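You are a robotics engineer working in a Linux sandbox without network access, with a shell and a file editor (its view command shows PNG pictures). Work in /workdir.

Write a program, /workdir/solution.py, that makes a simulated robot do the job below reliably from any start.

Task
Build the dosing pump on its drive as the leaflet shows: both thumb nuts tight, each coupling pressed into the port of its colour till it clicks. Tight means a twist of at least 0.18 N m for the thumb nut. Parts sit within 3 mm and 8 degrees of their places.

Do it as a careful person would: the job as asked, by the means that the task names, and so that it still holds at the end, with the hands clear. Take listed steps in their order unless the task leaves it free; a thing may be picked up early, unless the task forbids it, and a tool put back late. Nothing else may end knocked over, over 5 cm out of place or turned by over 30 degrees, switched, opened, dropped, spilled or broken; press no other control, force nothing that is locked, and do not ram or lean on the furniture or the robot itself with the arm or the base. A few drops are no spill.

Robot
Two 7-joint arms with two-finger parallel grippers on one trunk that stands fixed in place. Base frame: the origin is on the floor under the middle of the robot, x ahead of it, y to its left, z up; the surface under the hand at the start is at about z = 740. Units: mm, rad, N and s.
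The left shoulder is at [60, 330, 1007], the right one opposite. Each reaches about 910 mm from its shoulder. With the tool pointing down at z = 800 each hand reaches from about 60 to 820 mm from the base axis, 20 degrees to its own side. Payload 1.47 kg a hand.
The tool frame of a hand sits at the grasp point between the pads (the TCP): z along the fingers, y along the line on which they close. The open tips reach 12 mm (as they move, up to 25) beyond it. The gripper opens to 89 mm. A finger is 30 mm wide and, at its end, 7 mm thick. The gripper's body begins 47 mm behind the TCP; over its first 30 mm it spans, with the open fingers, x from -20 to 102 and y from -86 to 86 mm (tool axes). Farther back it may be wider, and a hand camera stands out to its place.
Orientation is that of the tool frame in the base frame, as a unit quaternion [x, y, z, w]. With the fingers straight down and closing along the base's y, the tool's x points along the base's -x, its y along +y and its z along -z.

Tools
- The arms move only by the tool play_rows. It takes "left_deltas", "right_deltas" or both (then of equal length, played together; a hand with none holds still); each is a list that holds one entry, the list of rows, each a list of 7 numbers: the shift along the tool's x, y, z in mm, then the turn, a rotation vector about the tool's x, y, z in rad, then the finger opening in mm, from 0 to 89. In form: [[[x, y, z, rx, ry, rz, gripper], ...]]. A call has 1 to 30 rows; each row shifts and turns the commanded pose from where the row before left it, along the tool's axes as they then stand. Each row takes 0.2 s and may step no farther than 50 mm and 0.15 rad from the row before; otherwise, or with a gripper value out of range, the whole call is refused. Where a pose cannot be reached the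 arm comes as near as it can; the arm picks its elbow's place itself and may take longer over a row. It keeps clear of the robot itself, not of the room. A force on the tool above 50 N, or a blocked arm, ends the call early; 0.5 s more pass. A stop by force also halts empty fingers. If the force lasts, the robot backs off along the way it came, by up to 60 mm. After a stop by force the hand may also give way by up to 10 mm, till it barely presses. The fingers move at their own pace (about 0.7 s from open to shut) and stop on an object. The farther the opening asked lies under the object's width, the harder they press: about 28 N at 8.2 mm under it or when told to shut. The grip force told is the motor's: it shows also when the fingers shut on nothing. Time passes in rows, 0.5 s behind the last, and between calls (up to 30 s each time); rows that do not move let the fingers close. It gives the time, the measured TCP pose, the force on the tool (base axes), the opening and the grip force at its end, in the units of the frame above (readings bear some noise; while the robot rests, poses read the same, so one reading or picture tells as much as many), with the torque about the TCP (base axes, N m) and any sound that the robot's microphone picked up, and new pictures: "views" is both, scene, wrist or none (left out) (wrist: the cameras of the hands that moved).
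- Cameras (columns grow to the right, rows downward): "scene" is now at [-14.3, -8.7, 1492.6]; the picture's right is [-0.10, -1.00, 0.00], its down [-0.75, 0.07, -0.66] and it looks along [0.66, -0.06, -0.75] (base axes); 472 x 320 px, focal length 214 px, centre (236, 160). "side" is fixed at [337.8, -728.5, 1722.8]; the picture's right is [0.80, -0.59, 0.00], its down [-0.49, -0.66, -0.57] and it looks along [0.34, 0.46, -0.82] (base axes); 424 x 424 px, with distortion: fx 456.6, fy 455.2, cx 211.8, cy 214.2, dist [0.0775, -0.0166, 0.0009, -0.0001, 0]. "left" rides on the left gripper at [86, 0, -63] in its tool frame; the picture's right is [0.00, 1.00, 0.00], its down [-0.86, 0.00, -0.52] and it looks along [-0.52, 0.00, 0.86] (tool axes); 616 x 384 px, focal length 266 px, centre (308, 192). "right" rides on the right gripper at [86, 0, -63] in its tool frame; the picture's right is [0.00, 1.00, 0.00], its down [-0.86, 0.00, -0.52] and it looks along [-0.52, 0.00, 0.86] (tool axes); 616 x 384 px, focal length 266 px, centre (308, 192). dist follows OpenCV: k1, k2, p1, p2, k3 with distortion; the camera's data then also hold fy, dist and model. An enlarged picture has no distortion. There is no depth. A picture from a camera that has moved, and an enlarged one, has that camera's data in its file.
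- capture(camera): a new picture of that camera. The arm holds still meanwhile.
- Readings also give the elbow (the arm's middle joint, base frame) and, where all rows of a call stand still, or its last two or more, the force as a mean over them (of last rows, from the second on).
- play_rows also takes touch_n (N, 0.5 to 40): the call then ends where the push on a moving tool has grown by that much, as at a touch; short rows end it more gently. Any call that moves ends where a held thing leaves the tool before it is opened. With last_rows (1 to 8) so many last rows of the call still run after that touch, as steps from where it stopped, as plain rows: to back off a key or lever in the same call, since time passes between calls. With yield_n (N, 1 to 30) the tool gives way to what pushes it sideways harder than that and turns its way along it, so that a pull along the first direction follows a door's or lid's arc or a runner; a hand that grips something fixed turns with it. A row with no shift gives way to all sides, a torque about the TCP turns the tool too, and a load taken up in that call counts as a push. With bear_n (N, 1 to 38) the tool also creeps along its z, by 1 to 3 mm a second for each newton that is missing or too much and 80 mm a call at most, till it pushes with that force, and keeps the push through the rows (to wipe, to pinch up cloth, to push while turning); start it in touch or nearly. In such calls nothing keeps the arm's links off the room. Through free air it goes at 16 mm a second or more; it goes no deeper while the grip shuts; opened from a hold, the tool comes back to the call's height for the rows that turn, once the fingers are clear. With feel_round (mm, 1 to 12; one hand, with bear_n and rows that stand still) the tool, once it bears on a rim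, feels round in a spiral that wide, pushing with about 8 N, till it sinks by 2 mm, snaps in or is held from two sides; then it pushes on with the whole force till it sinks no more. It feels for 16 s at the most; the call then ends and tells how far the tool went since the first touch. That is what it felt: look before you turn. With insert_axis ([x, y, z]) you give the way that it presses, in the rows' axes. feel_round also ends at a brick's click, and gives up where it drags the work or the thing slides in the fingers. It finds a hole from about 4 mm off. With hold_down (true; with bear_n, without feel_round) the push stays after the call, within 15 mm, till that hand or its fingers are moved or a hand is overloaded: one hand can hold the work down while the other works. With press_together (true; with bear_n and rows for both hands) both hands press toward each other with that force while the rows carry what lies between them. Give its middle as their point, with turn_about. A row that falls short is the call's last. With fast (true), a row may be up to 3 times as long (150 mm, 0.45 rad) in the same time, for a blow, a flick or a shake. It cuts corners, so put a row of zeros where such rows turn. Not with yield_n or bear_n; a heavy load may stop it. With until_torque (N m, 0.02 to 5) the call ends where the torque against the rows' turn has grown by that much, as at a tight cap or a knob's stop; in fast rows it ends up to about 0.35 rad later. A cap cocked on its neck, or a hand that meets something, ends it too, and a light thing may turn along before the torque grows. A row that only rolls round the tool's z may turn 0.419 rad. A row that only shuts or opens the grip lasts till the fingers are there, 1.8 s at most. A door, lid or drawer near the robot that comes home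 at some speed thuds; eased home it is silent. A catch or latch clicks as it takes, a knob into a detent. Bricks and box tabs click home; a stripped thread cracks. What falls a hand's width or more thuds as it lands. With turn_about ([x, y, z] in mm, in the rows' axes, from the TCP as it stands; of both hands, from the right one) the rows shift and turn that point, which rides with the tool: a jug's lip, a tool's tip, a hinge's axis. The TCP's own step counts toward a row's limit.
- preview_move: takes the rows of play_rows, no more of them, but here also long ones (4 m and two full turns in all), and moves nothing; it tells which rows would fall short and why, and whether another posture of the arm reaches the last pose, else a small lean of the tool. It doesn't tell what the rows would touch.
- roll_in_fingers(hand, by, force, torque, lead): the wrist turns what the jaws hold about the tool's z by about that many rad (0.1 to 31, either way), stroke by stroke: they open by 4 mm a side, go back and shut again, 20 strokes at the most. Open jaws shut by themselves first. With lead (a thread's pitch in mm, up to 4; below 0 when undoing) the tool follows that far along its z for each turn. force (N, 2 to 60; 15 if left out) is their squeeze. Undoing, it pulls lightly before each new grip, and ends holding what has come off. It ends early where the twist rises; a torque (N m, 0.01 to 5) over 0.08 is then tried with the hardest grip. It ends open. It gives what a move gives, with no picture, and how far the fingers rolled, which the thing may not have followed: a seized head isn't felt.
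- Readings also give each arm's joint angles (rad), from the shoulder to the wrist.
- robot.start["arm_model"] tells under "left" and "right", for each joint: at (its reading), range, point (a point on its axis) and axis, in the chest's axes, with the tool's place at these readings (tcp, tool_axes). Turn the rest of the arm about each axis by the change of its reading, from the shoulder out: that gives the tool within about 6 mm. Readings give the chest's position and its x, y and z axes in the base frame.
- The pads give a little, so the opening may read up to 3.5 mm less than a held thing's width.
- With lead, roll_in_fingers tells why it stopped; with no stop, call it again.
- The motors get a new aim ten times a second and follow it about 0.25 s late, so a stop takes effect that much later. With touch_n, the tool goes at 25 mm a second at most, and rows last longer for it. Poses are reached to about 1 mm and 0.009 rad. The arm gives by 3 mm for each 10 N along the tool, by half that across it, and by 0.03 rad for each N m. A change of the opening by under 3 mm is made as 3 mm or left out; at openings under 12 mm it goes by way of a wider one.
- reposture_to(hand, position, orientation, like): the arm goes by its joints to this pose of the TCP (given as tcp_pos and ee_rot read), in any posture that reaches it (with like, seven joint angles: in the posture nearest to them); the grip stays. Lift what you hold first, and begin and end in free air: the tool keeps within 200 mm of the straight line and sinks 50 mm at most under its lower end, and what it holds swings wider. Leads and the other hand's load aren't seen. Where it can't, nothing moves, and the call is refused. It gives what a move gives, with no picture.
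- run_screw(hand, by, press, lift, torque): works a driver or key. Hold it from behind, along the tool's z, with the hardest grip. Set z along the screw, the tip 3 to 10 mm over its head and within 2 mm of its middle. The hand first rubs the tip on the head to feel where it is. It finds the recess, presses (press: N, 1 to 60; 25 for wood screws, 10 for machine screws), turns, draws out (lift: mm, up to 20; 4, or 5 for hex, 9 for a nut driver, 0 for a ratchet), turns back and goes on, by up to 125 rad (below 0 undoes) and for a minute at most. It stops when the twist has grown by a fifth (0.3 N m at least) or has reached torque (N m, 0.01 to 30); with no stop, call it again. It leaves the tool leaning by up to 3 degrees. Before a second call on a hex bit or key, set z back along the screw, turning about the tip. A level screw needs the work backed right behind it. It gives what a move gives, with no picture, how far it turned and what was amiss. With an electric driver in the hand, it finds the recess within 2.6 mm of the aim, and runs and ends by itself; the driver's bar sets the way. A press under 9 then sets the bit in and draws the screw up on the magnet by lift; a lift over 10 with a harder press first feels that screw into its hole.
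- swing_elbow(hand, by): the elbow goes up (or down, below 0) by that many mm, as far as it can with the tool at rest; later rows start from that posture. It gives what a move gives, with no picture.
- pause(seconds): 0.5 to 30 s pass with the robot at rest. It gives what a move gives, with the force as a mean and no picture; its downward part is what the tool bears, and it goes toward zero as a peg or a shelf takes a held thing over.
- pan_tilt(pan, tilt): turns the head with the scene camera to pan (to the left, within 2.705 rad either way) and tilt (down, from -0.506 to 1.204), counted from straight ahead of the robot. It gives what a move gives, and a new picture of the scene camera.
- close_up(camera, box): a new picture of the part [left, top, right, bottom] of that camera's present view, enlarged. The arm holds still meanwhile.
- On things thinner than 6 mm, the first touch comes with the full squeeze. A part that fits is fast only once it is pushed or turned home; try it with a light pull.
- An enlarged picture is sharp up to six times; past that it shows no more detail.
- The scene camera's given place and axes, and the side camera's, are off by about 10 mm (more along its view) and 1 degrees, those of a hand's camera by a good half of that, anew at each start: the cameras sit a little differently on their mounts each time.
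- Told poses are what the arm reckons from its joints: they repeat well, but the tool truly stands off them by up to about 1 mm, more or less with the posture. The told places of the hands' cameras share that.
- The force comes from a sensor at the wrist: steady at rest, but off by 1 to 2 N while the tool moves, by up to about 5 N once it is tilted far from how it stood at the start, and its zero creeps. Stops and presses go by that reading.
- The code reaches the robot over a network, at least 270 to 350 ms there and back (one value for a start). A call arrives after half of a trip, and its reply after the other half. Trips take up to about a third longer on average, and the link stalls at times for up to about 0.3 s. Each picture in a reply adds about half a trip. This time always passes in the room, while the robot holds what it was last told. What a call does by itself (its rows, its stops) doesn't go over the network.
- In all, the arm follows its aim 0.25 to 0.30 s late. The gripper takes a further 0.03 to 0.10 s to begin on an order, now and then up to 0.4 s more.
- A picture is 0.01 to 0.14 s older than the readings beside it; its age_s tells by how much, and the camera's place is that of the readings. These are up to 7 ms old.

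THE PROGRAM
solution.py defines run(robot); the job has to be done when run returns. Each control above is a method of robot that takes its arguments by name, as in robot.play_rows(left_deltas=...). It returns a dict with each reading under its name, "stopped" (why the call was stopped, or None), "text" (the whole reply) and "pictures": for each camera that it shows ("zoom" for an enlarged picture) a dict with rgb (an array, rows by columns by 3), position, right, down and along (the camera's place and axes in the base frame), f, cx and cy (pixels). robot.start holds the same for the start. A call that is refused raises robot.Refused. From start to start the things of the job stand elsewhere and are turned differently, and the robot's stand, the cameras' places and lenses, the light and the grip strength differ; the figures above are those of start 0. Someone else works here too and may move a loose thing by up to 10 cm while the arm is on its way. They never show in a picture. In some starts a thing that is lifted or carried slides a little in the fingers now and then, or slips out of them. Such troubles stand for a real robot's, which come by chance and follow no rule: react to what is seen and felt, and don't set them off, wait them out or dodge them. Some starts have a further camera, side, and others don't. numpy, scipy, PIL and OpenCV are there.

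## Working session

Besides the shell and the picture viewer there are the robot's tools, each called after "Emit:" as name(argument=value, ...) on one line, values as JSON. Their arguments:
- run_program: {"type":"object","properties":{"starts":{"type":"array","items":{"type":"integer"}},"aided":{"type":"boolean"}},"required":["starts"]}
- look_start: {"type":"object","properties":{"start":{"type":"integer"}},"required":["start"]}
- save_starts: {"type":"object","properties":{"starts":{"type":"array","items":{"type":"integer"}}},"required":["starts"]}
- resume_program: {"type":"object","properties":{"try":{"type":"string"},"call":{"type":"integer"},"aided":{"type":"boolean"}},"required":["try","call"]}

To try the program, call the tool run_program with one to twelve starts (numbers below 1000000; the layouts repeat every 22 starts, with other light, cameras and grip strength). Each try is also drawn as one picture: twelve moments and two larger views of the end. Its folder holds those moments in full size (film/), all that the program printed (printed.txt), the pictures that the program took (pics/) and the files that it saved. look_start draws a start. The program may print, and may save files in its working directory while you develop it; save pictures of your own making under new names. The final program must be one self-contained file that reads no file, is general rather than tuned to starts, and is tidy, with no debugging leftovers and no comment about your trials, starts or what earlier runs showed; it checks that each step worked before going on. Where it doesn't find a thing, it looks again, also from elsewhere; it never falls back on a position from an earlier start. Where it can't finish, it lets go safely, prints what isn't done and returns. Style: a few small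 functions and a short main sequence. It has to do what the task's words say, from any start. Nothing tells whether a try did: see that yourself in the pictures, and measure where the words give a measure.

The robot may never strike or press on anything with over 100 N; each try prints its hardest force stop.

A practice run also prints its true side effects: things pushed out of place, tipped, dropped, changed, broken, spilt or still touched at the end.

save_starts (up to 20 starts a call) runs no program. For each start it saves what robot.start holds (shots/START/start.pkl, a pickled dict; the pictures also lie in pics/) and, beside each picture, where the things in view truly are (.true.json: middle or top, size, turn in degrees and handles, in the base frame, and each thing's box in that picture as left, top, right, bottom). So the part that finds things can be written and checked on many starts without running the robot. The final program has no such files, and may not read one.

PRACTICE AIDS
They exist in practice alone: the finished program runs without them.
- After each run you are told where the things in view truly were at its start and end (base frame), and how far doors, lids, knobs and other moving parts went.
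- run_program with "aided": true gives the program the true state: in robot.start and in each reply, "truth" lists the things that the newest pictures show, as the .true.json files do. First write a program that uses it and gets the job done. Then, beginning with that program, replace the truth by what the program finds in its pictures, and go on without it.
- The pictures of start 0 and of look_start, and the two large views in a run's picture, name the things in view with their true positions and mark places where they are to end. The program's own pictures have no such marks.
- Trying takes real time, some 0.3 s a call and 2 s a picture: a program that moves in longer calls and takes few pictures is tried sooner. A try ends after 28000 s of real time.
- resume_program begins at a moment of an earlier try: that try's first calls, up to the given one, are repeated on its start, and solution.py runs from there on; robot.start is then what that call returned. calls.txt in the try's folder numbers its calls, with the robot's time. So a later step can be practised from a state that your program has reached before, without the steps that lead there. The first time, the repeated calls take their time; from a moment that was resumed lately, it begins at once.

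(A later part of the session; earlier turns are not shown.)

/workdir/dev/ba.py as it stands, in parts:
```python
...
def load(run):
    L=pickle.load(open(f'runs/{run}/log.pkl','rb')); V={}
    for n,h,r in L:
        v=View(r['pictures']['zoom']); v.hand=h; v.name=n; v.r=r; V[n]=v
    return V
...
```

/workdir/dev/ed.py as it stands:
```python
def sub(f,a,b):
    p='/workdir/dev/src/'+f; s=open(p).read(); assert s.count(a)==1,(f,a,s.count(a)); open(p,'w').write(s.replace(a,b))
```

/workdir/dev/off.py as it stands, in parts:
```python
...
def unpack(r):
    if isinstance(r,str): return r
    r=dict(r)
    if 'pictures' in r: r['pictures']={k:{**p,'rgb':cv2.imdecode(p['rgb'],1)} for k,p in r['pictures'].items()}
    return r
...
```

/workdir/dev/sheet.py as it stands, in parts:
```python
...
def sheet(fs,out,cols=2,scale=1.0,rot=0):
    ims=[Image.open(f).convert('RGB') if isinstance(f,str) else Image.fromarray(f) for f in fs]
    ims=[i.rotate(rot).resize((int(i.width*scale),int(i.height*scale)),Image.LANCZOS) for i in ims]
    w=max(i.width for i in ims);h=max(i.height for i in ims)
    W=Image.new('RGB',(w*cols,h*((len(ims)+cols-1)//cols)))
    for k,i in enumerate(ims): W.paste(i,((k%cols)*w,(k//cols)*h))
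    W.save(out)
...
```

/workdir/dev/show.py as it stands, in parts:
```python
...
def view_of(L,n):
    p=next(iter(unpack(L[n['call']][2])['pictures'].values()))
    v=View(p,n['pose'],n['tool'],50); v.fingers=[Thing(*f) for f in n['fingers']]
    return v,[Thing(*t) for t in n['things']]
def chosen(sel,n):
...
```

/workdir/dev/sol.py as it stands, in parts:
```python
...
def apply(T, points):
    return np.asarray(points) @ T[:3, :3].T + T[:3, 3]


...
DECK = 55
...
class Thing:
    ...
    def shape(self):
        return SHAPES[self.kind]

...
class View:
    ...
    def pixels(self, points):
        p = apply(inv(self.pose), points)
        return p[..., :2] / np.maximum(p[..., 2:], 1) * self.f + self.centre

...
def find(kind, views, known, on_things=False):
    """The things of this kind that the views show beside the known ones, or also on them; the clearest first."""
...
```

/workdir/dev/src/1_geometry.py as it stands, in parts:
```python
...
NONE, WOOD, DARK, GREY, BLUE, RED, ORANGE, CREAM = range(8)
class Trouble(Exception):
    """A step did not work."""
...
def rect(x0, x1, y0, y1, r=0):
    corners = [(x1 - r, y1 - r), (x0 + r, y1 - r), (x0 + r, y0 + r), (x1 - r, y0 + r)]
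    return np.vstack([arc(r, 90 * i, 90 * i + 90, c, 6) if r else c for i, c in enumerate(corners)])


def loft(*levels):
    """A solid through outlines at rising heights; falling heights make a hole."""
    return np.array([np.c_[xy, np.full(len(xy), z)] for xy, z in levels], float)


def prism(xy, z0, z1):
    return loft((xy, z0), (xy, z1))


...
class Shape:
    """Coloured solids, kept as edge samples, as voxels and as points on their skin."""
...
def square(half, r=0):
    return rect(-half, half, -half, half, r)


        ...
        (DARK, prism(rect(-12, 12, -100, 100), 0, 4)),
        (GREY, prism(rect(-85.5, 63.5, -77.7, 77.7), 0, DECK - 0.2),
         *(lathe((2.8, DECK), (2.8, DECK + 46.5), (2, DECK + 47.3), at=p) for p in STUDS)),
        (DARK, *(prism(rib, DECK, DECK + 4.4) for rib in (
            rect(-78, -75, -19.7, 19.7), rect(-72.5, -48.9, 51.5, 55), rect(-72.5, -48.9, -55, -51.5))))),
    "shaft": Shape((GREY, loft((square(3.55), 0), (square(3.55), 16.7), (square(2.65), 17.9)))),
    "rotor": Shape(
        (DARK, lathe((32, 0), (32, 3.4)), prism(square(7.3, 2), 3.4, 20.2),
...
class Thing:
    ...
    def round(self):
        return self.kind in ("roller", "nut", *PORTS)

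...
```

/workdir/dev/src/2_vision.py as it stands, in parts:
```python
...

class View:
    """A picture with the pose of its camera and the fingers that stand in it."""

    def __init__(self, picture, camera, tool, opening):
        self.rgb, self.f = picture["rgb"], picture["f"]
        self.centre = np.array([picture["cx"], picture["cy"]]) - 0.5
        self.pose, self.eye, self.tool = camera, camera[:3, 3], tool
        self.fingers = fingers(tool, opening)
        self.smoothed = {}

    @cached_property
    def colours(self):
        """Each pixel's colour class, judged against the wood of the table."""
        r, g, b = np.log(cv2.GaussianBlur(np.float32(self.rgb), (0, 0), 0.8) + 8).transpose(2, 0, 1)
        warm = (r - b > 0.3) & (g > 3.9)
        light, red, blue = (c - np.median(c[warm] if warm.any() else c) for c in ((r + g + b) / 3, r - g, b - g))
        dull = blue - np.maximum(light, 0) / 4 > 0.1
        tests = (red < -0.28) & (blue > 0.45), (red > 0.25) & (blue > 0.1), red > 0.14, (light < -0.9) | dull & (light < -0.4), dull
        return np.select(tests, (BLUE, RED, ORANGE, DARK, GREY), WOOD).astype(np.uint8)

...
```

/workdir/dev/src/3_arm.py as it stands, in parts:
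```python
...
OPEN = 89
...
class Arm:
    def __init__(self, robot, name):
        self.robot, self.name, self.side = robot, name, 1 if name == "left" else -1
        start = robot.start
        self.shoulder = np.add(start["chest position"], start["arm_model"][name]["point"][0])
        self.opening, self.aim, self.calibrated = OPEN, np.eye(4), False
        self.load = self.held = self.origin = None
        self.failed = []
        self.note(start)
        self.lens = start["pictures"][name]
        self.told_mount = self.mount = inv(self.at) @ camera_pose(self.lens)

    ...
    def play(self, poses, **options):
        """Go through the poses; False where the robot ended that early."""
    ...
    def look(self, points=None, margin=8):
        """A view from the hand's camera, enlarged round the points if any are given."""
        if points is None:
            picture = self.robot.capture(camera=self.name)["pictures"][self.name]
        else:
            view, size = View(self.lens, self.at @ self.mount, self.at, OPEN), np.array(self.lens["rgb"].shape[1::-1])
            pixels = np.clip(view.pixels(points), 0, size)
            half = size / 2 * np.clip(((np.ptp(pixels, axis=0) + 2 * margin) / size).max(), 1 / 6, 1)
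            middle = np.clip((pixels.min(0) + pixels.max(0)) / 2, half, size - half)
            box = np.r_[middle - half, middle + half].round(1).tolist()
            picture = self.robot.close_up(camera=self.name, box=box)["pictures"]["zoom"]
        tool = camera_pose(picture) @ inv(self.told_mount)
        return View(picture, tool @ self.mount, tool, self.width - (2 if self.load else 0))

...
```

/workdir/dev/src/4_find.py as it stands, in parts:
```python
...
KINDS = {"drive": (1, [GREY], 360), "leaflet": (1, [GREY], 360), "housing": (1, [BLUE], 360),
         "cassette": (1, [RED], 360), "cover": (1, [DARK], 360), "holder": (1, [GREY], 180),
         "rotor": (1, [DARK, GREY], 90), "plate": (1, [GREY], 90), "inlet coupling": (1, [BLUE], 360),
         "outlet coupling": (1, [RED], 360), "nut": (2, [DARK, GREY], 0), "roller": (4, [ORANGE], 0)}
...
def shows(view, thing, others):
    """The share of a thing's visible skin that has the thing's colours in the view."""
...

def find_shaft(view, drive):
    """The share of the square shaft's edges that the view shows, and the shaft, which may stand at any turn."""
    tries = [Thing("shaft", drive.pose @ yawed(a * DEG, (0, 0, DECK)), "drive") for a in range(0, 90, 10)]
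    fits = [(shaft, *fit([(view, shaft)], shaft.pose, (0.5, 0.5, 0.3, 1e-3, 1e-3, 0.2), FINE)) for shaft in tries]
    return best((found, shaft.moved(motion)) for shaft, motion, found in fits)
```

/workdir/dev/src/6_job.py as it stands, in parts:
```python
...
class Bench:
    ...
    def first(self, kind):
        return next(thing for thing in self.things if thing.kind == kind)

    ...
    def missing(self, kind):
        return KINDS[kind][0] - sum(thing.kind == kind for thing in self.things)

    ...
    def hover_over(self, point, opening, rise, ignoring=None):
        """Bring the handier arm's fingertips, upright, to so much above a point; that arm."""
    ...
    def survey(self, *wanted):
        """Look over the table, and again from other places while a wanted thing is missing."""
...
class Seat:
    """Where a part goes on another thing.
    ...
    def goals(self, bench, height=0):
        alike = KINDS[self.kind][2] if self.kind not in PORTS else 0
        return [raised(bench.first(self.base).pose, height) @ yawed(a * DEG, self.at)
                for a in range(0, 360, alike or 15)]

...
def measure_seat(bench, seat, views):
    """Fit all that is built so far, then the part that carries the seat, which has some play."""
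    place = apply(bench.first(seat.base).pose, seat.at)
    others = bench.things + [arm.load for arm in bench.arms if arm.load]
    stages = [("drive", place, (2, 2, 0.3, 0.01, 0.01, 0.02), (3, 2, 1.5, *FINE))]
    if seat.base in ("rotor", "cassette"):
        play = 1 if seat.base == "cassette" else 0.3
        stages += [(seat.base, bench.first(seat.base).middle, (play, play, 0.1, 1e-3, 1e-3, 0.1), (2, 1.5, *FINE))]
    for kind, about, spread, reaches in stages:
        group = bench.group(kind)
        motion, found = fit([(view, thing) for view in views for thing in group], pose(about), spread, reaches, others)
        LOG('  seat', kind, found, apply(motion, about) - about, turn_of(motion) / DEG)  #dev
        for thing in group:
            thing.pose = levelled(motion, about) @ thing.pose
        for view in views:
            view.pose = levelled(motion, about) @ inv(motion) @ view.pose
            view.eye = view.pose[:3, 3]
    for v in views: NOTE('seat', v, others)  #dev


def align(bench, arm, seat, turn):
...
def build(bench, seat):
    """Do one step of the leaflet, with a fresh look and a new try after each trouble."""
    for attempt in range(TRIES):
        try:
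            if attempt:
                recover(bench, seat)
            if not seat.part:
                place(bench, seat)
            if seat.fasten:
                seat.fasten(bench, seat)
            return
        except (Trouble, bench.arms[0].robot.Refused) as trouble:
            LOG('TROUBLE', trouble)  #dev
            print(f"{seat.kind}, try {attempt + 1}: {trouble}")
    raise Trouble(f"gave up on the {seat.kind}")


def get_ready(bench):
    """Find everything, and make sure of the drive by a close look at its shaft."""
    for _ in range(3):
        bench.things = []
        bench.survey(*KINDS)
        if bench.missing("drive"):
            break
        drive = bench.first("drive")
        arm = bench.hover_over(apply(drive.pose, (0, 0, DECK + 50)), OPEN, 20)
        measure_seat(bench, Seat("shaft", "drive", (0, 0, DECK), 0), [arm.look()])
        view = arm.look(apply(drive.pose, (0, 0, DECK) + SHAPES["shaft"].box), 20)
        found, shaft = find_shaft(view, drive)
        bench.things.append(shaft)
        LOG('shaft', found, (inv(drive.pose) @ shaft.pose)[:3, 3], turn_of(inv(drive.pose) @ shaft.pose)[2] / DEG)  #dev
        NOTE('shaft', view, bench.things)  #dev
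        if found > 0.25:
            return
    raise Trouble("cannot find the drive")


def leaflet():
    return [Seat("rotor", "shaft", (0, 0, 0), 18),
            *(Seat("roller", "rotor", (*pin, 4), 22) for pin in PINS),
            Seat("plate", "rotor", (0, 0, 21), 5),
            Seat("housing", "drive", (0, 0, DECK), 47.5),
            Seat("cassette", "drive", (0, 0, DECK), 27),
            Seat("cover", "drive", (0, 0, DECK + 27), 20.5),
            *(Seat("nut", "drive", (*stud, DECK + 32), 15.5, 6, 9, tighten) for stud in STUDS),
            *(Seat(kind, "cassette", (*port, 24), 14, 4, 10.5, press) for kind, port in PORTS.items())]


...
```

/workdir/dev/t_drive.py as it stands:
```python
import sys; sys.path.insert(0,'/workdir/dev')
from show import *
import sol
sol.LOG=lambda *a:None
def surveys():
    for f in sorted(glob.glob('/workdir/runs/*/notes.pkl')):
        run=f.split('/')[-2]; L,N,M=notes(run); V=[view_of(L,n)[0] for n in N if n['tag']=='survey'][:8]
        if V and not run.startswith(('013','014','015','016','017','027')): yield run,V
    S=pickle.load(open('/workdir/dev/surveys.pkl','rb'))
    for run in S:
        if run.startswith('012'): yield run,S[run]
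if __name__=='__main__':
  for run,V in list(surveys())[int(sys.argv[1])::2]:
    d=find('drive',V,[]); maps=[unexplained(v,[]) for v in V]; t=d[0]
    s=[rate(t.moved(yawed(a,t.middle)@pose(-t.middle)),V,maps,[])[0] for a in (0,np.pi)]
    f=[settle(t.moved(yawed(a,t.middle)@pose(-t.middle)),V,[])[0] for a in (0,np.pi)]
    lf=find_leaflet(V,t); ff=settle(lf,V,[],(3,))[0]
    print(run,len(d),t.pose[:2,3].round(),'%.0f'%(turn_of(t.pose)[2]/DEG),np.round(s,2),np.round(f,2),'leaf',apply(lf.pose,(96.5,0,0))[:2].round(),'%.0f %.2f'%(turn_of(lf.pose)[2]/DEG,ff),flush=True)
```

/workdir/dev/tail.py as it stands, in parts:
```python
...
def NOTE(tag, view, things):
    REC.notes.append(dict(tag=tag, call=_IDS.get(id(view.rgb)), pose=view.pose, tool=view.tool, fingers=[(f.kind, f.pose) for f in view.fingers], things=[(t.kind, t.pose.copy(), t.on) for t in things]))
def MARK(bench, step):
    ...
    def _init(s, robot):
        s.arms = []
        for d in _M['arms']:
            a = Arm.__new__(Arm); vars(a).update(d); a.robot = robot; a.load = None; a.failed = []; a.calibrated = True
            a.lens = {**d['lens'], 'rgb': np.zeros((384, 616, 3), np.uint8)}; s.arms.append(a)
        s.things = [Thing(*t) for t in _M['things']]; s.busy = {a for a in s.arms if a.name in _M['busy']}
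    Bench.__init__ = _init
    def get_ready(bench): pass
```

Emit:
run_program(starts=[13,16])

```text
start 13: the program ran to its end; ended at 1343 s after 511 calls; force stops 0; side effects: none; picture: runs/028_start13/film.png
truly, at the start (base frame, mm): pump rotor middle [398.0, -88.0, 753.0], turned -9.0 degrees; pump roller middle [509.0, 208.0, 748.0], turned 136.0 degrees; pump roller middle [546.0, -122.0, 748.0], turned 12.0 degrees; pump roller middle [625.0, 6.0, 748.0], turned -104.0 degrees; pump roller middle [780.0, 174.0, 748.0], turned -68.0 degrees; rotor plate middle [709.0, -6.0, 750.0], turned -109.0 degrees; pump housing middle [512.0, -291.0, 753.0], turned -31.0 degrees; tube cassette middle [744.0, -577.0, 752.0], turned -146.0 degrees; pump cover middle [739.0, -340.0, 750.0], turned 118.0 degrees; thumb nut middle [518.0, 118.0, 749.0], turned 103.0 degrees; thumb nut middle [740.0, 270.0, 749.0], turned 156.0 degrees; inlet coupling middle [787.0, 75.0, 748.0], turned 3.0 degrees; outlet coupling middle [651.0, 181.0, 748.0], turned 16.0 degrees
truly, at the end (base frame, mm): pump rotor middle [447.0, -83.0, 753.0], turned -8.0 degrees; pump roller middle [509.0, 208.0, 748.0], turned 136.0 degrees; pump roller middle [546.0, -122.0, 748.0], turned 12.0 degrees; pump roller middle [625.0, 6.0, 748.0], turned -104.0 degrees; pump roller middle [780.0, 174.0, 748.0], turned -68.0 degrees; rotor plate middle [709.0, -6.0, 750.0], turned -109.0 degrees; pump housing middle [512.0, -291.0, 753.0], turned -31.0 degrees; tube cassette middle [744.0, -577.0, 752.0], turned -146.0 degrees; pump cover middle [739.0, -340.0, 750.0], turned 118.0 degrees; thumb nut middle [518.0, 118.0, 749.0], turned 103.0 degrees; thumb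 nut middle [740.0, 270.0, 749.0], turned 156.0 degrees; inlet coupling middle [787.0, 75.0, 748.0], turned 3.0 degrees; outlet coupling middle [651.0, 181.0, 748.0], turned 16.0 degrees
rotor, try 1: the rotor does not go on
rotor, try 2: the rotor does not go on
rotor, try 3: the rotor does not go on
rotor, try 4: the rotor does not go on
rotor, try 5: the rotor does not go on
rotor, try 6: the rotor does not go on
rotor, try 7: the rotor does not go on
rotor, try 8: the rotor does not go on
Stopped: gave up on the rotor. Not done: rotor, roller, roller, roller, roller, plate, housing, cassette, cover, nut, nut, inlet coupling, outlet coupling.
calls 512 cpu 184

start 16: the program ran to its end; ended at 1044 s after 302 calls; force stops 0; side effects: none; picture: runs/028_start16/film.png
truly, at the start (base frame, mm): pump rotor middle [613.0, 119.0, 753.0], turned 152.0 degrees; pump roller middle [634.0, 224.0, 748.0], turned 117.0 degrees; pump roller middle [477.0, 207.0, 748.0], turned 87.0 degrees; pump roller middle [745.0, -85.0, 748.0], turned -87.0 degrees; pump roller middle [640.0, 18.0, 748.0], turned -123.0 degrees; rotor plate middle [823.0, 182.0, 750.0], turned 59.0 degrees; pump housing middle [421.0, -253.0, 753.0], turned 23.0 degrees; tube cassette middle [571.0, -530.0, 752.0], turned 156.0 degrees; pump cover middle [680.0, -287.0, 750.0], turned -161.0 degrees; thumb nut middle [636.0, 380.0, 749.0], turned -146.0 degrees; thumb nut middle [417.0, 51.0, 749.0], turned -71.0 degrees; inlet coupling middle [712.0, 300.0, 748.0], turned -4.0 degrees; outlet coupling middle [589.0, 371.0, 748.0], turned 99.0 degrees
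truly, at the end (base frame, mm): pump rotor middle [610.0, -110.0, 808.0], turned 179.0 degrees; pump roller middle [625.0, -126.0, 807.0], turned 132.0 degrees; pump roller middle [594.0, -94.0, 807.0], turned 13.0 degrees; pump roller middle [593.0, -126.0, 807.0], turned -72.0 degrees; pump roller middle [626.0, -94.0, 807.0], turned -135.0 degrees; rotor plate middle [610.0, -111.0, 826.0], turned -1.0 degrees; pump housing middle [615.0, -110.0, 808.0], turned -90.0 degrees; tube cassette middle [594.0, -109.0, 807.0], turned -91.0 degrees; pump cover middle [616.0, -110.0, 832.0], turned -90.0 degrees; thumb nut middle [610.0, -168.0, 835.0], turned -145.0 degrees; thumb nut middle [610.0, -52.0, 835.0], turned -78.0 degrees; inlet coupling middle [551.0, -79.0, 828.0], turned -150.0 degrees; outlet coupling middle [550.0, -138.0, 828.0], turned -167.0 degrees; coupling holder middle [720.0, 170.0, 751.0], turned -90.0 degrees
outlet coupling, try 1: the outlet coupling does not sit in its place
calls 303 cpu 102
```

```bash
cd /workdir; grep -v "find" runs/028_start13/dev.txt | head -36 | cut -c1-200; grep shaft runs/028_start16/dev.txt; tail -42 runs/028_start16/dev.txt | cut -c1-200;  python3 dev/show.py 28_13 34-45 3 1
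```

```text
[8] calibrated left 0.41
[23] calibrated right 0.42
[34]   seat drive 0.62 [0.9  0.42 0.42] [-0.16 -0.29 -0.36]
[35] shaft 0.28 [ 0.06 -0.02 54.99] 73.06
[35] rotor [395.93 -88.96 753.31] right cost 1.11 width 51 lean 10.00 direct
[37]   seen 1.67 [397.25 -87.87 753.26] [ 1.32  1.09 -0.05]
[39]   grip 50.80 51 [-0.2 -0.1  0.7]
[41]   load 0.61 [ 0.06 -0.05  0.4 ] [ 0.02 -0.03 -0.33] [0.61 0.51 0.61 0.42 0.51 0.61 0.42]
[44]   load 0.61 [0.16 0.01 0.26] [ 0.12 -0.04  0.16] [0.61 0.58 0.61 0.5  0.58 0.61 0.5 ]
[44]   seat drive 0.56 [0.52 0.54 0.25] [-0.25 -0.06  0.01]
[44]   change [-0.4   0.38 -0.54] [ 0.04  0.01 -0.03]
[45]   miss [-0.87 -0.01  0.11] False
[46]   lower 23.40 left 21.11 [-0.4  0.1  0. ] True
[46]   seated 18.19 [0.16 0.69 0.07 1.42 0.15 1.09 1.23]
[47]   feel 17.37 [-1.5 -3.1  7. ] ['t: 119.8', "right joints allow a turn about the tool's z of: [2.094, -4.712]", 'the right tool went since the first touch: [-1.0, 0.4, -0.7]']
[48]   lower 20.37 left 20.13 [ 0.8 -0.9  0.7] True
[52]   load 0.60 [ 0.02  0.12 -0.39] [0.1  0.13 0.06] [0.6  0.56 0.6  0.49 0.56 0.6  0.49]
[52]   seat drive 0.52 [-0.07  0.01  0.02] [-0.27 -0.08  0.01]
[52]   change [ 0.93 -0.02 -1.3 ] [ 0.48  0.21 -0.03]
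[53]   miss [ 0.77 -1.2   0.61] False
[54]   lower 22.91 left 19.32 [-0.4 -0.3  0.5] True
[54]   seated 16.81 [0.17 0.7  0.06 1.41 0.15 1.1  1.22]
[55]   feel 17.83 [-1.1  0.7  7.7] ['t: 147.4', "right joints allow a turn about the tool's z of: [2.094, -4.712]", 'the right tool went since the first touch: [-2.7, 0.7, 0.9]']
[56]   lower 20.83 left 20.83 [ 0.1 -0.1  0.1] True
[60]   load 0.59 [-0.02  0.47 -0.12] [ 0.11  0.43 -0.1 ] [0.58 0.56 0.59 0.5  0.56 0.59 0.5 ]
[60]   seat drive 0.52 [-0.26 -0.18 -0.09] [-0.3  -0.08  0.02]
[60]   change [-0.4  -0.7  -0.06] [ 0.4 -0.1  0.1]
[61]   miss [0.73 0.57 0.63] False
[62]   lower 22.87 left 19.47 [0.2 0.1 0.2] True
[62]   seated 16.97 [0.17 0.69 0.06 1.41 0.16 1.1  1.22]
[63]   feel 17.74 [ 0.9 -2.4  8.8] ['t: 168.8', "right joints allow a turn about the tool's z of: [2.094, -4.712]", 'the right tool went since the first touch: [-7.3, -5.1, 0.6]']
[64]   lower 20.74 left 20.64 [-0.2 -0.1  0.7] True
[65] TROUBLE the rotor does not go on
[68]   lower 15 left 3.23 [0.  0.  0.2] True
[70]   away [ 0.  -0.2  0. ] None
[72]   away [0.  0.1 0.1] None
[35] shaft 0.31 [ 0.25  0.34 54.93] -1.50
[248]   lower 5.93 left 6.03 [4.1 2.9 1.3] True
[250]   away [3.9 3.1 0.3] None
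[252]   seat drive 0.41 [-0.58  0.18  0.09] [-0.32 -0.7  -0.15]
[252]   seat cassette 0.60 [ 1.51 -0.29  0.05] [ 0.01  0.01 -0.48]
[252]   inspect edges 0.40 colours 0.99 height 5.63
[255]   lower 22 left 7.62 [0.7 0.  0.6] True
[256]   press 5.95 [555.1 -80.4 882. ] [-0.7  1.3 11.9] ['t: 909.4', "left joints allow a turn about the tool's z of: [3.316, -3.491]"]
[257]   press 5.05 [555.2 -80.5 881.1] [ 0.1  0.1 18.8] ['t: 912.7', "left joints allow a turn about the tool's z of: [3.316, -3.491]"]
[258]   press 0.15 [555.  -80.  876.2] [ 1.2  0.4 25.9] ['t: 916.0', "left joints allow a turn about the tool's z of: [3.316, -3.491]", 'heard: snap']
[259]   eased [551.9 -77.5 876.8] [ 0.7 -0.4  0.5]
[263]   seat drive 0.40 [-0.39 -0.65  0.64] [-0.06 -0.03  0.4 ]
[263]   seat cassette 0.14 [-0.38  0.09  0.06] [ 0.01  0.01 -0.11]
[263]   inspect edges 0.36 colours 0.93 height 3.61
[263] outlet coupling [590.06 370.73 747.99] left cost 3.46 width 16.80 lean 10.00 direct
[265]   seen 1.52 [588.51 370.9  748.18] [-1.55  0.17  0.19]
[267]   grip 16.70 16.80 [ 0.8  0.2 -0.1]
[269]   load 0.61 [-1.86  0.08 -0.66] [0.21 1.29 0.  ] [0.61 0.59 0.61 0.61 0.59 0.61 0.61]
[273]   load 0.65 [1.06 0.01 0.16] [-0.1  -0.18  0.  ] [0.65 0.63 0.65 0.63 0.62 0.64 0.63]
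[273]   seat drive 0.27 [-1.12  0.54  0.3 ] [0.14 0.84 0.11]
[273]   seat cassette 0.36 [-1.64  0.01  0.15] [ 0.03  0.05 -0.58]
[273]   change [ 1.1   1.75 -3.24] [0.49 0.02 0.08]
[274]   miss [ 0.4   0.35 -0.61] False
[275]   lower 16.06 left 8.65 [4.5 1.8 0.9] True
[275]   seated 9.19 [ 1.29  0.88 -0.23  1.59 -1.5   1.2  -0.69]
[276]   feel 3.45 [2.8 0.  7. ] ['t: 976.9', "left joints allow a turn about the tool's z of: [2.269, -3.665]", 'the left tool went since the first touch: [1.2, 0.2, -5.7]']
[278]   away [3.8 2.5 0.4] None
[280]   seat drive 0.39 [ 1.18 -0.06  0.47] [ 0.02  0.51 -0.07]
[280]   seat cassette 0.38 [-0.8  -0.03 -0.08] [ 0.04 -0.03 -0.36]
[280]   inspect edges 0.51 colours 0.00 height 3.57
[280] TROUBLE the outlet coupling does not sit in its place
[283]   away [3.8 2.1 0.9] None
[288]   seat drive 0.39 [ 0.25 -0.28 -1.14] [0.24 0.04 0.06]
[288]   seat cassette 0.44 [ 0.22  0.5  -0.02] [-0.04 -0.    0.37]
[288]   inspect edges 0.37 colours 0.94 height 6.15
[291]   lower 22 left 6.03 [0.4 0.1 0.7] True
[292]   press 4.74 [ 551.2 -140.7  881.4] [ 0.3  0.9 11.7] ['t: 1015.5', "left joints allow a turn about the tool's z of: [3.316, -3.316]"]
[293]   press 4.14 [ 551.3 -140.4  880.8] [ 1.2  0.7 18.2] ['t: 1018.9', "left joints allow a turn about the tool's z of: [3.316, -3.316]"]
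[294]   press -0.26 [ 550.8 -140.3  876.4] [-0.1  0.8 25.6] ['t: 1022.1', "left joints allow a turn about the tool's z of: [3.316, -3.316]", 'heard: snap']
[295]   eased [ 547.8 -138.2  876.9] [ 1.  -0.1  0.8]
[299]   seat drive 0.46 [-0.38 -0.14  0.03] [ 0.08 -0.11 -0.1 ]
[299]   seat cassette 0.49 [-0.26  0.27 -0.03] [-0.02 -0.03  0.19]
[299]   inspect edges 0.41 colours 0.95 height 0.78
6
```

View /tmp/s.png

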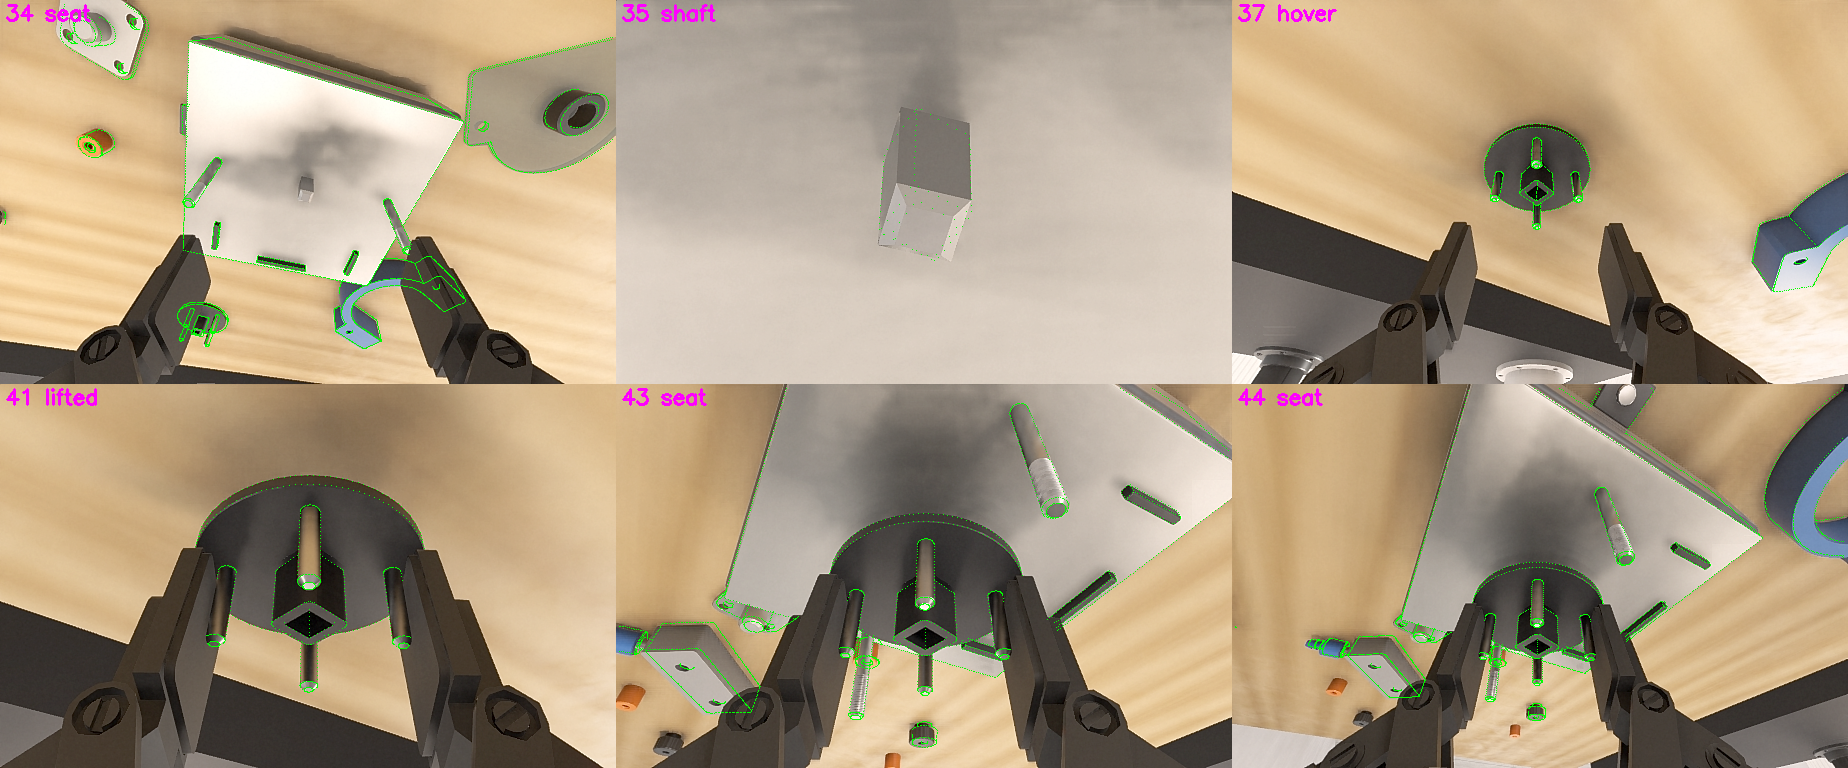

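```bash
cd /workdir/dev; cat > /tmp/t.py <<'E'
import sys; sys.path.insert(0,'/workdir/dev')
from t_drive import *
ims=[]
for run,V in surveys():
    if run.startswith('028'): continue
    t=find('drive',V,[])[0]; c=apply(t.pose,(0,0,DECK+17.9))
    v=min(V,key=lambda v:norm((v.eye-c)[:2]))
    g=np.mgrid[-12:12:.2,-12:12:.2]; P=apply(t.pose,np.stack([-g[0],-g[1],0*g[0]+DECK+17],-1))
    im=cv2.remap(v.rgb,np.float32(v.pixels(P)),None,cv2.INTER_CUBIC); im=cv2.normalize(im,None,0,255,cv2.NORM_MINMAX); cv2.putText(im,run[9:],(2,12),0,.45,(255,0,255),1); ims.append(im)
sheet(ims,'/tmp/s1.png',12,1)
E
python3 /tmp/t.py; cd ..; python3 dev/show.py 28_16 252,280,288,263 4 0.6; python3 -c "
import cv2,numpy as np
a=cv2.imread('/tmp/s1.png');b=cv2.imread('/tmp/s.png')[:230*2];w=max(a.shape[1],b.shape[1])
cv2.imwrite('/tmp/s.png',np.vstack([np.pad(x,((0,0),(0,w-x.shape[1]),(0,0))) for x in (a,b)]))"
```

```text
8
```

View /tmp/s.png

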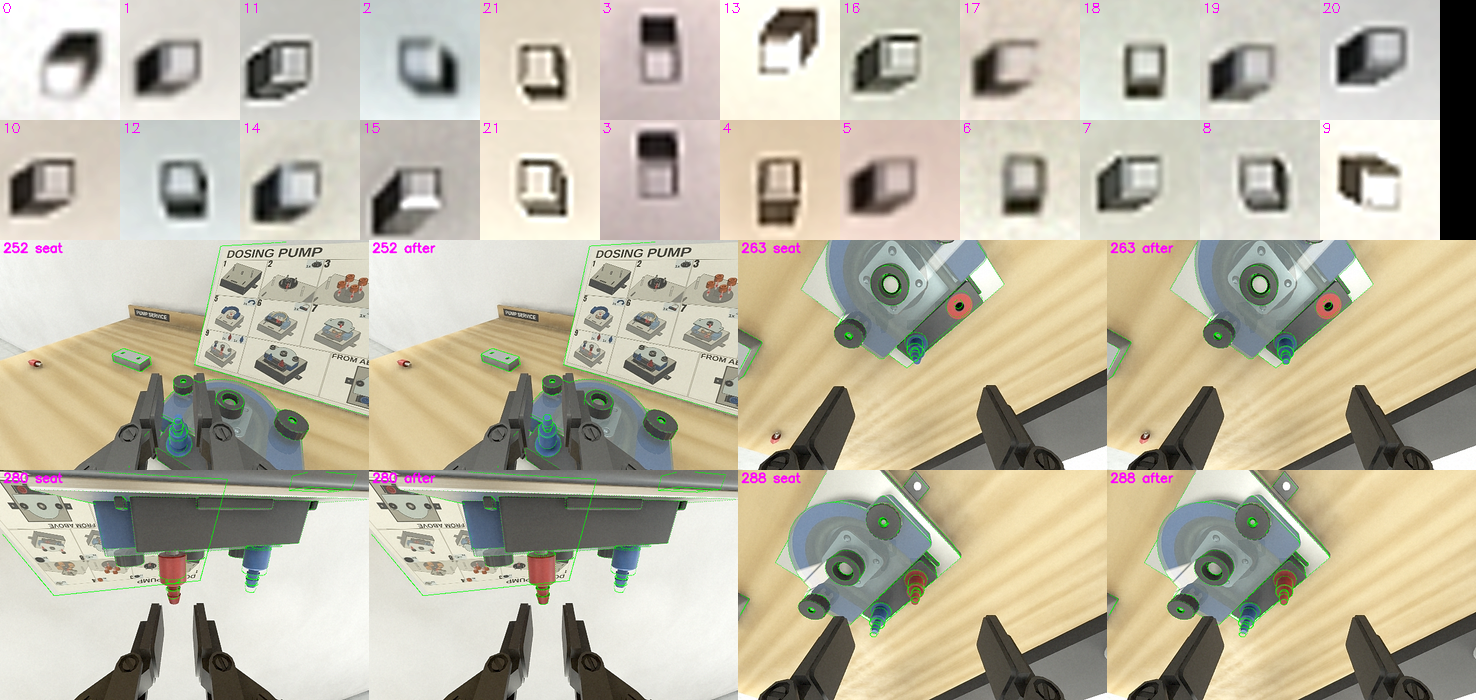

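```bash
cd /workdir/dev; python3 - <<'E'
from ed import sub
sub('1_geometry.py', """        (GREY, prism(rect(-85.5, 63.5, -77.7, 77.7), 0, DECK - 0.2),
""", """        (GREY, prism(rect(-85.5, 63.5, -77.7, 77.7), 0, DECK - 0.2),
         loft((square(3.7), DECK), (square(3.7), DECK + 16.4), (square(2.4), DECK + 17.9)),
""")
sub('1_geometry.py', """    "shaft": Shape((GREY, loft((square(3.55), 0), (square(3.55), 16.7), (square(2.65), 17.9)))),
""", "")
s=open('src/4_find.py').read(); s=s[:s.index('def find_shaft')].rstrip()+'\n'; open('src/4_find.py','w').write(s)
s=open('src/6_job.py').read()
a=s.index('def get_ready'); b=s.index('def leaflet')
s=s[:a]+'''def get_ready(bench, first_seat):
    """Find everything, and make sure of the drive by a close look."""
    for _ in range(3):
        bench.things = []
        bench.survey(*KINDS)
        if bench.missing("drive"):
            break
        arm = bench.hover_over(apply(bench.first("drive").pose, (0, 0, DECK + 50)), OPEN, 20)
        if measure_seat(bench, first_seat, [arm.look()]) > 0.4:
            return
    raise Trouble("cannot find the drive")


'''+s[b:]
open('src/6_job.py','w').write(s)
sub('6_job.py', 'Seat("rotor", "shaft", (0, 0, 0), 18)', 'Seat("rotor", "drive", (0, 0, DECK), 18)')
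sub('6_job.py', "        get_ready(bench)\n", "        get_ready(bench, steps[0])\n")
sub('6_job.py', "which has some play.\"\"\"", "which has some play; the share of edges found.\"\"\"")
sub('6_job.py', "NOTE('seat', v, others)  #dev\n", "NOTE('seat', v, others)  #dev\n    return found\n")
sub('6_job.py', """                seat.fasten(bench, seat)
""", """                seat.fasten(bench, seat)
                seat.part.pose = seat.goals(bench)[0]
""")
sub('2_vision.py', '''class View:
    """A picture with the pose of its camera and the fingers that stand in it."""

    def __init__(self, picture, camera, tool, opening):
        self.rgb, self.f = picture["rgb"], picture["f"]
''', '''def shades(rgb):
    """How light, red and blue each pixel is on a log scale, and the same for the table's wood if enough of it shows."""
    r, g, b = np.log(cv2.GaussianBlur(np.float32(rgb), (0, 0), 0.8) + 8).transpose(2, 0, 1)
    shade, warm = np.array([(r + g + b) / 3, r - g, b - g]), (r - b > 0.3) & (g > 3.9)
    return shade, np.median(shade[:, warm], axis=1)[:, None, None] if warm.mean() > 0.12 else None


class View:
    """A picture with the pose of its camera, the fingers that stand in it and the shade that wood last had."""

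    def __init__(self, picture, camera, tool, opening, wood=0):
        self.rgb, self.f, self.wood = picture["rgb"], picture["f"], wood
''')
sub('2_vision.py', '''        r, g, b = np.log(cv2.GaussianBlur(np.float32(self.rgb), (0, 0), 0.8) + 8).transpose(2, 0, 1)
        warm = (r - b > 0.3) & (g > 3.9)
        light, red, blue = (c - np.median(c[warm] if warm.any() else c) for c in ((r + g + b) / 3, r - g, b - g))
''', '''        light, red, blue = shades(self.rgb)[0] - self.wood
''')
sub('3_arm.py', """["pictures"][self.name]
        else:""", """["pictures"][self.name]
            wood = shades(picture["rgb"])[1]
            self.wood = self.wood if wood is None else wood
        else:""")
sub('3_arm.py', "self.width - (2 if self.load else 0))", "self.width - (2 if self.load else 0), self.wood)")
sub('3_arm.py', "        self.failed = []\n", "        self.failed, self.wood = [], 0\n")
sub('2_vision.py', "the shade that wood last had", "the shade of the table's wood")
E
sed -i 's/def get_ready(bench): pass/def get_ready(*a): pass/; s/a.calibrated = True$/a.calibrated = True; a.wood = d.get("wood", 0)/; s/dict(tag=tag, call=/dict(tag=tag, wood=view.wood, call=/' tail.py
sed -i "s/v=View(p,n\['pose'\],n\['tool'\],50);/w=shades(p['rgb'])[1]; v=View(p,n['pose'],n['tool'],50,n.get('wood',0 if w is None else w));/; s/return v,\[Thing(\*t) for t in n\['things'\]\]/return v,[Thing(*t) for t in n['things'] if t[0]!='shaft']/" show.py
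./build.sh; python3 calls.py 28_16 253 259 2>&1 | cut -c1-220; python3 calls.py 28_16 290 295 2>&1 | cut -c1-220; python3 - <<'E'
import sys; sys.path.insert(0,'/workdir/dev')
from show import *
L=load('028_start16')
print(np.round([((lambda r,g,b:(r-b>.3)&(g>3.9))(*np.log(np.float32(next(iter(unpack(r)['pictures'].values()))['rgb'])+8).transpose(2,0,1))).mean() for n,kw,r in L if n=='capture'],2))
E
```

```text
1375 ../solution.py
253 play_rows left 3 open 0.0 {} 896.5 [533.1, -91.2, 886.3] w 0.0 g 23.1 F [4.2, 2.9, 0.5]  []
254 play_rows left 27 open 0.0 {} 902.9 [553.6, -79.6, 896.2] w 0.0 g 22.9 F [0.2, 0.0, -0.3]  []
255 play_rows left 15 open 0.0 {'touch_n': 3} 906.0 [553.5, -80.0, 882.2] w 0.0 g 21.8 F [0.7, 0.0, 0.6]  ["stopped in row 11 (left hand): the force on the tool changed by as much as was asked; the commanded pose now lie
256 play_rows left 12 open 0.0 {'bear_n': 12, 'yield_n': 1} 909.4 [555.1, -80.4, 882.0] w 0.0 g 22.6 F [-0.7, 1.3, 11.9]  []
257 play_rows left 12 open 0.0 {'bear_n': 19, 'yield_n': 1} 912.7 [555.2, -80.5, 881.1] w 0.0 g 21.4 F [0.1, 0.1, 18.8]  []
258 play_rows left 12 open 0.0 {'bear_n': 26, 'yield_n': 1} 916.0 [555.0, -80.0, 876.2] w 0.0 g 21.9 F [1.2, 0.4, 25.9]  ['heard: snap']
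259 play_rows left 12 open 0.0 {'bear_n': 1, 'yield_n': 1} 919.3 [551.9, -77.5, 876.8] w 0.0 g 22.2 F [0.7, -0.4, 0.5]  []
290 play_rows left 4 open 0.0 {} 1008.5 [550.2, -139.7, 897.6] w 0.0 g 22.5 F [0.7, 0.2, -0.2]  []
291 play_rows left 15 open 0.0 {'touch_n': 3} 1012.2 [549.9, -139.8, 881.8] w 0.0 g 22.2 F [0.4, 0.1, 0.7]  ["stopped in row 14 (left hand): the force on the tool changed by as much as was asked; the commanded pose now l
292 play_rows left 12 open 0.0 {'bear_n': 12, 'yield_n': 1} 1015.5 [551.2, -140.7, 881.4] w 0.0 g 21.9 F [0.3, 0.9, 11.7]  []
293 play_rows left 12 open 0.0 {'bear_n': 19, 'yield_n': 1} 1018.9 [551.3, -140.4, 880.8] w 0.0 g 21.6 F [1.2, 0.7, 18.2]  []
294 play_rows left 12 open 0.0 {'bear_n': 26, 'yield_n': 1} 1022.1 [550.8, -140.3, 876.4] w 0.0 g 21.8 F [-0.1, 0.8, 25.6]  ['heard: snap']
295 play_rows left 12 open 0.0 {'bear_n': 1, 'yield_n': 1} 1025.4 [547.8, -138.2, 876.9] w 0.0 g 21.9 F [1.0, -0.1, 0.8]  []
[0.62 0.54 0.58 0.76 0.63 0.58 0.52 0.78 0.6  0.77 0.6  0.61 0.82 0.66 0.65 0.9  0.57 0.59 0.52 0.6  0.61 0.83 0.6  0.6  0.81 0.6  0.6  0.66 0.57 0.63 0.88 0.57 0.59
 0.72 0.64 0.67 0.86 0.73 0.74 0.6  0.8  0.72 0.7  0.62 0.8  0.33 0.31 0.61 0.84 0.02 0.02 0.02 0.61 0.62]
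```

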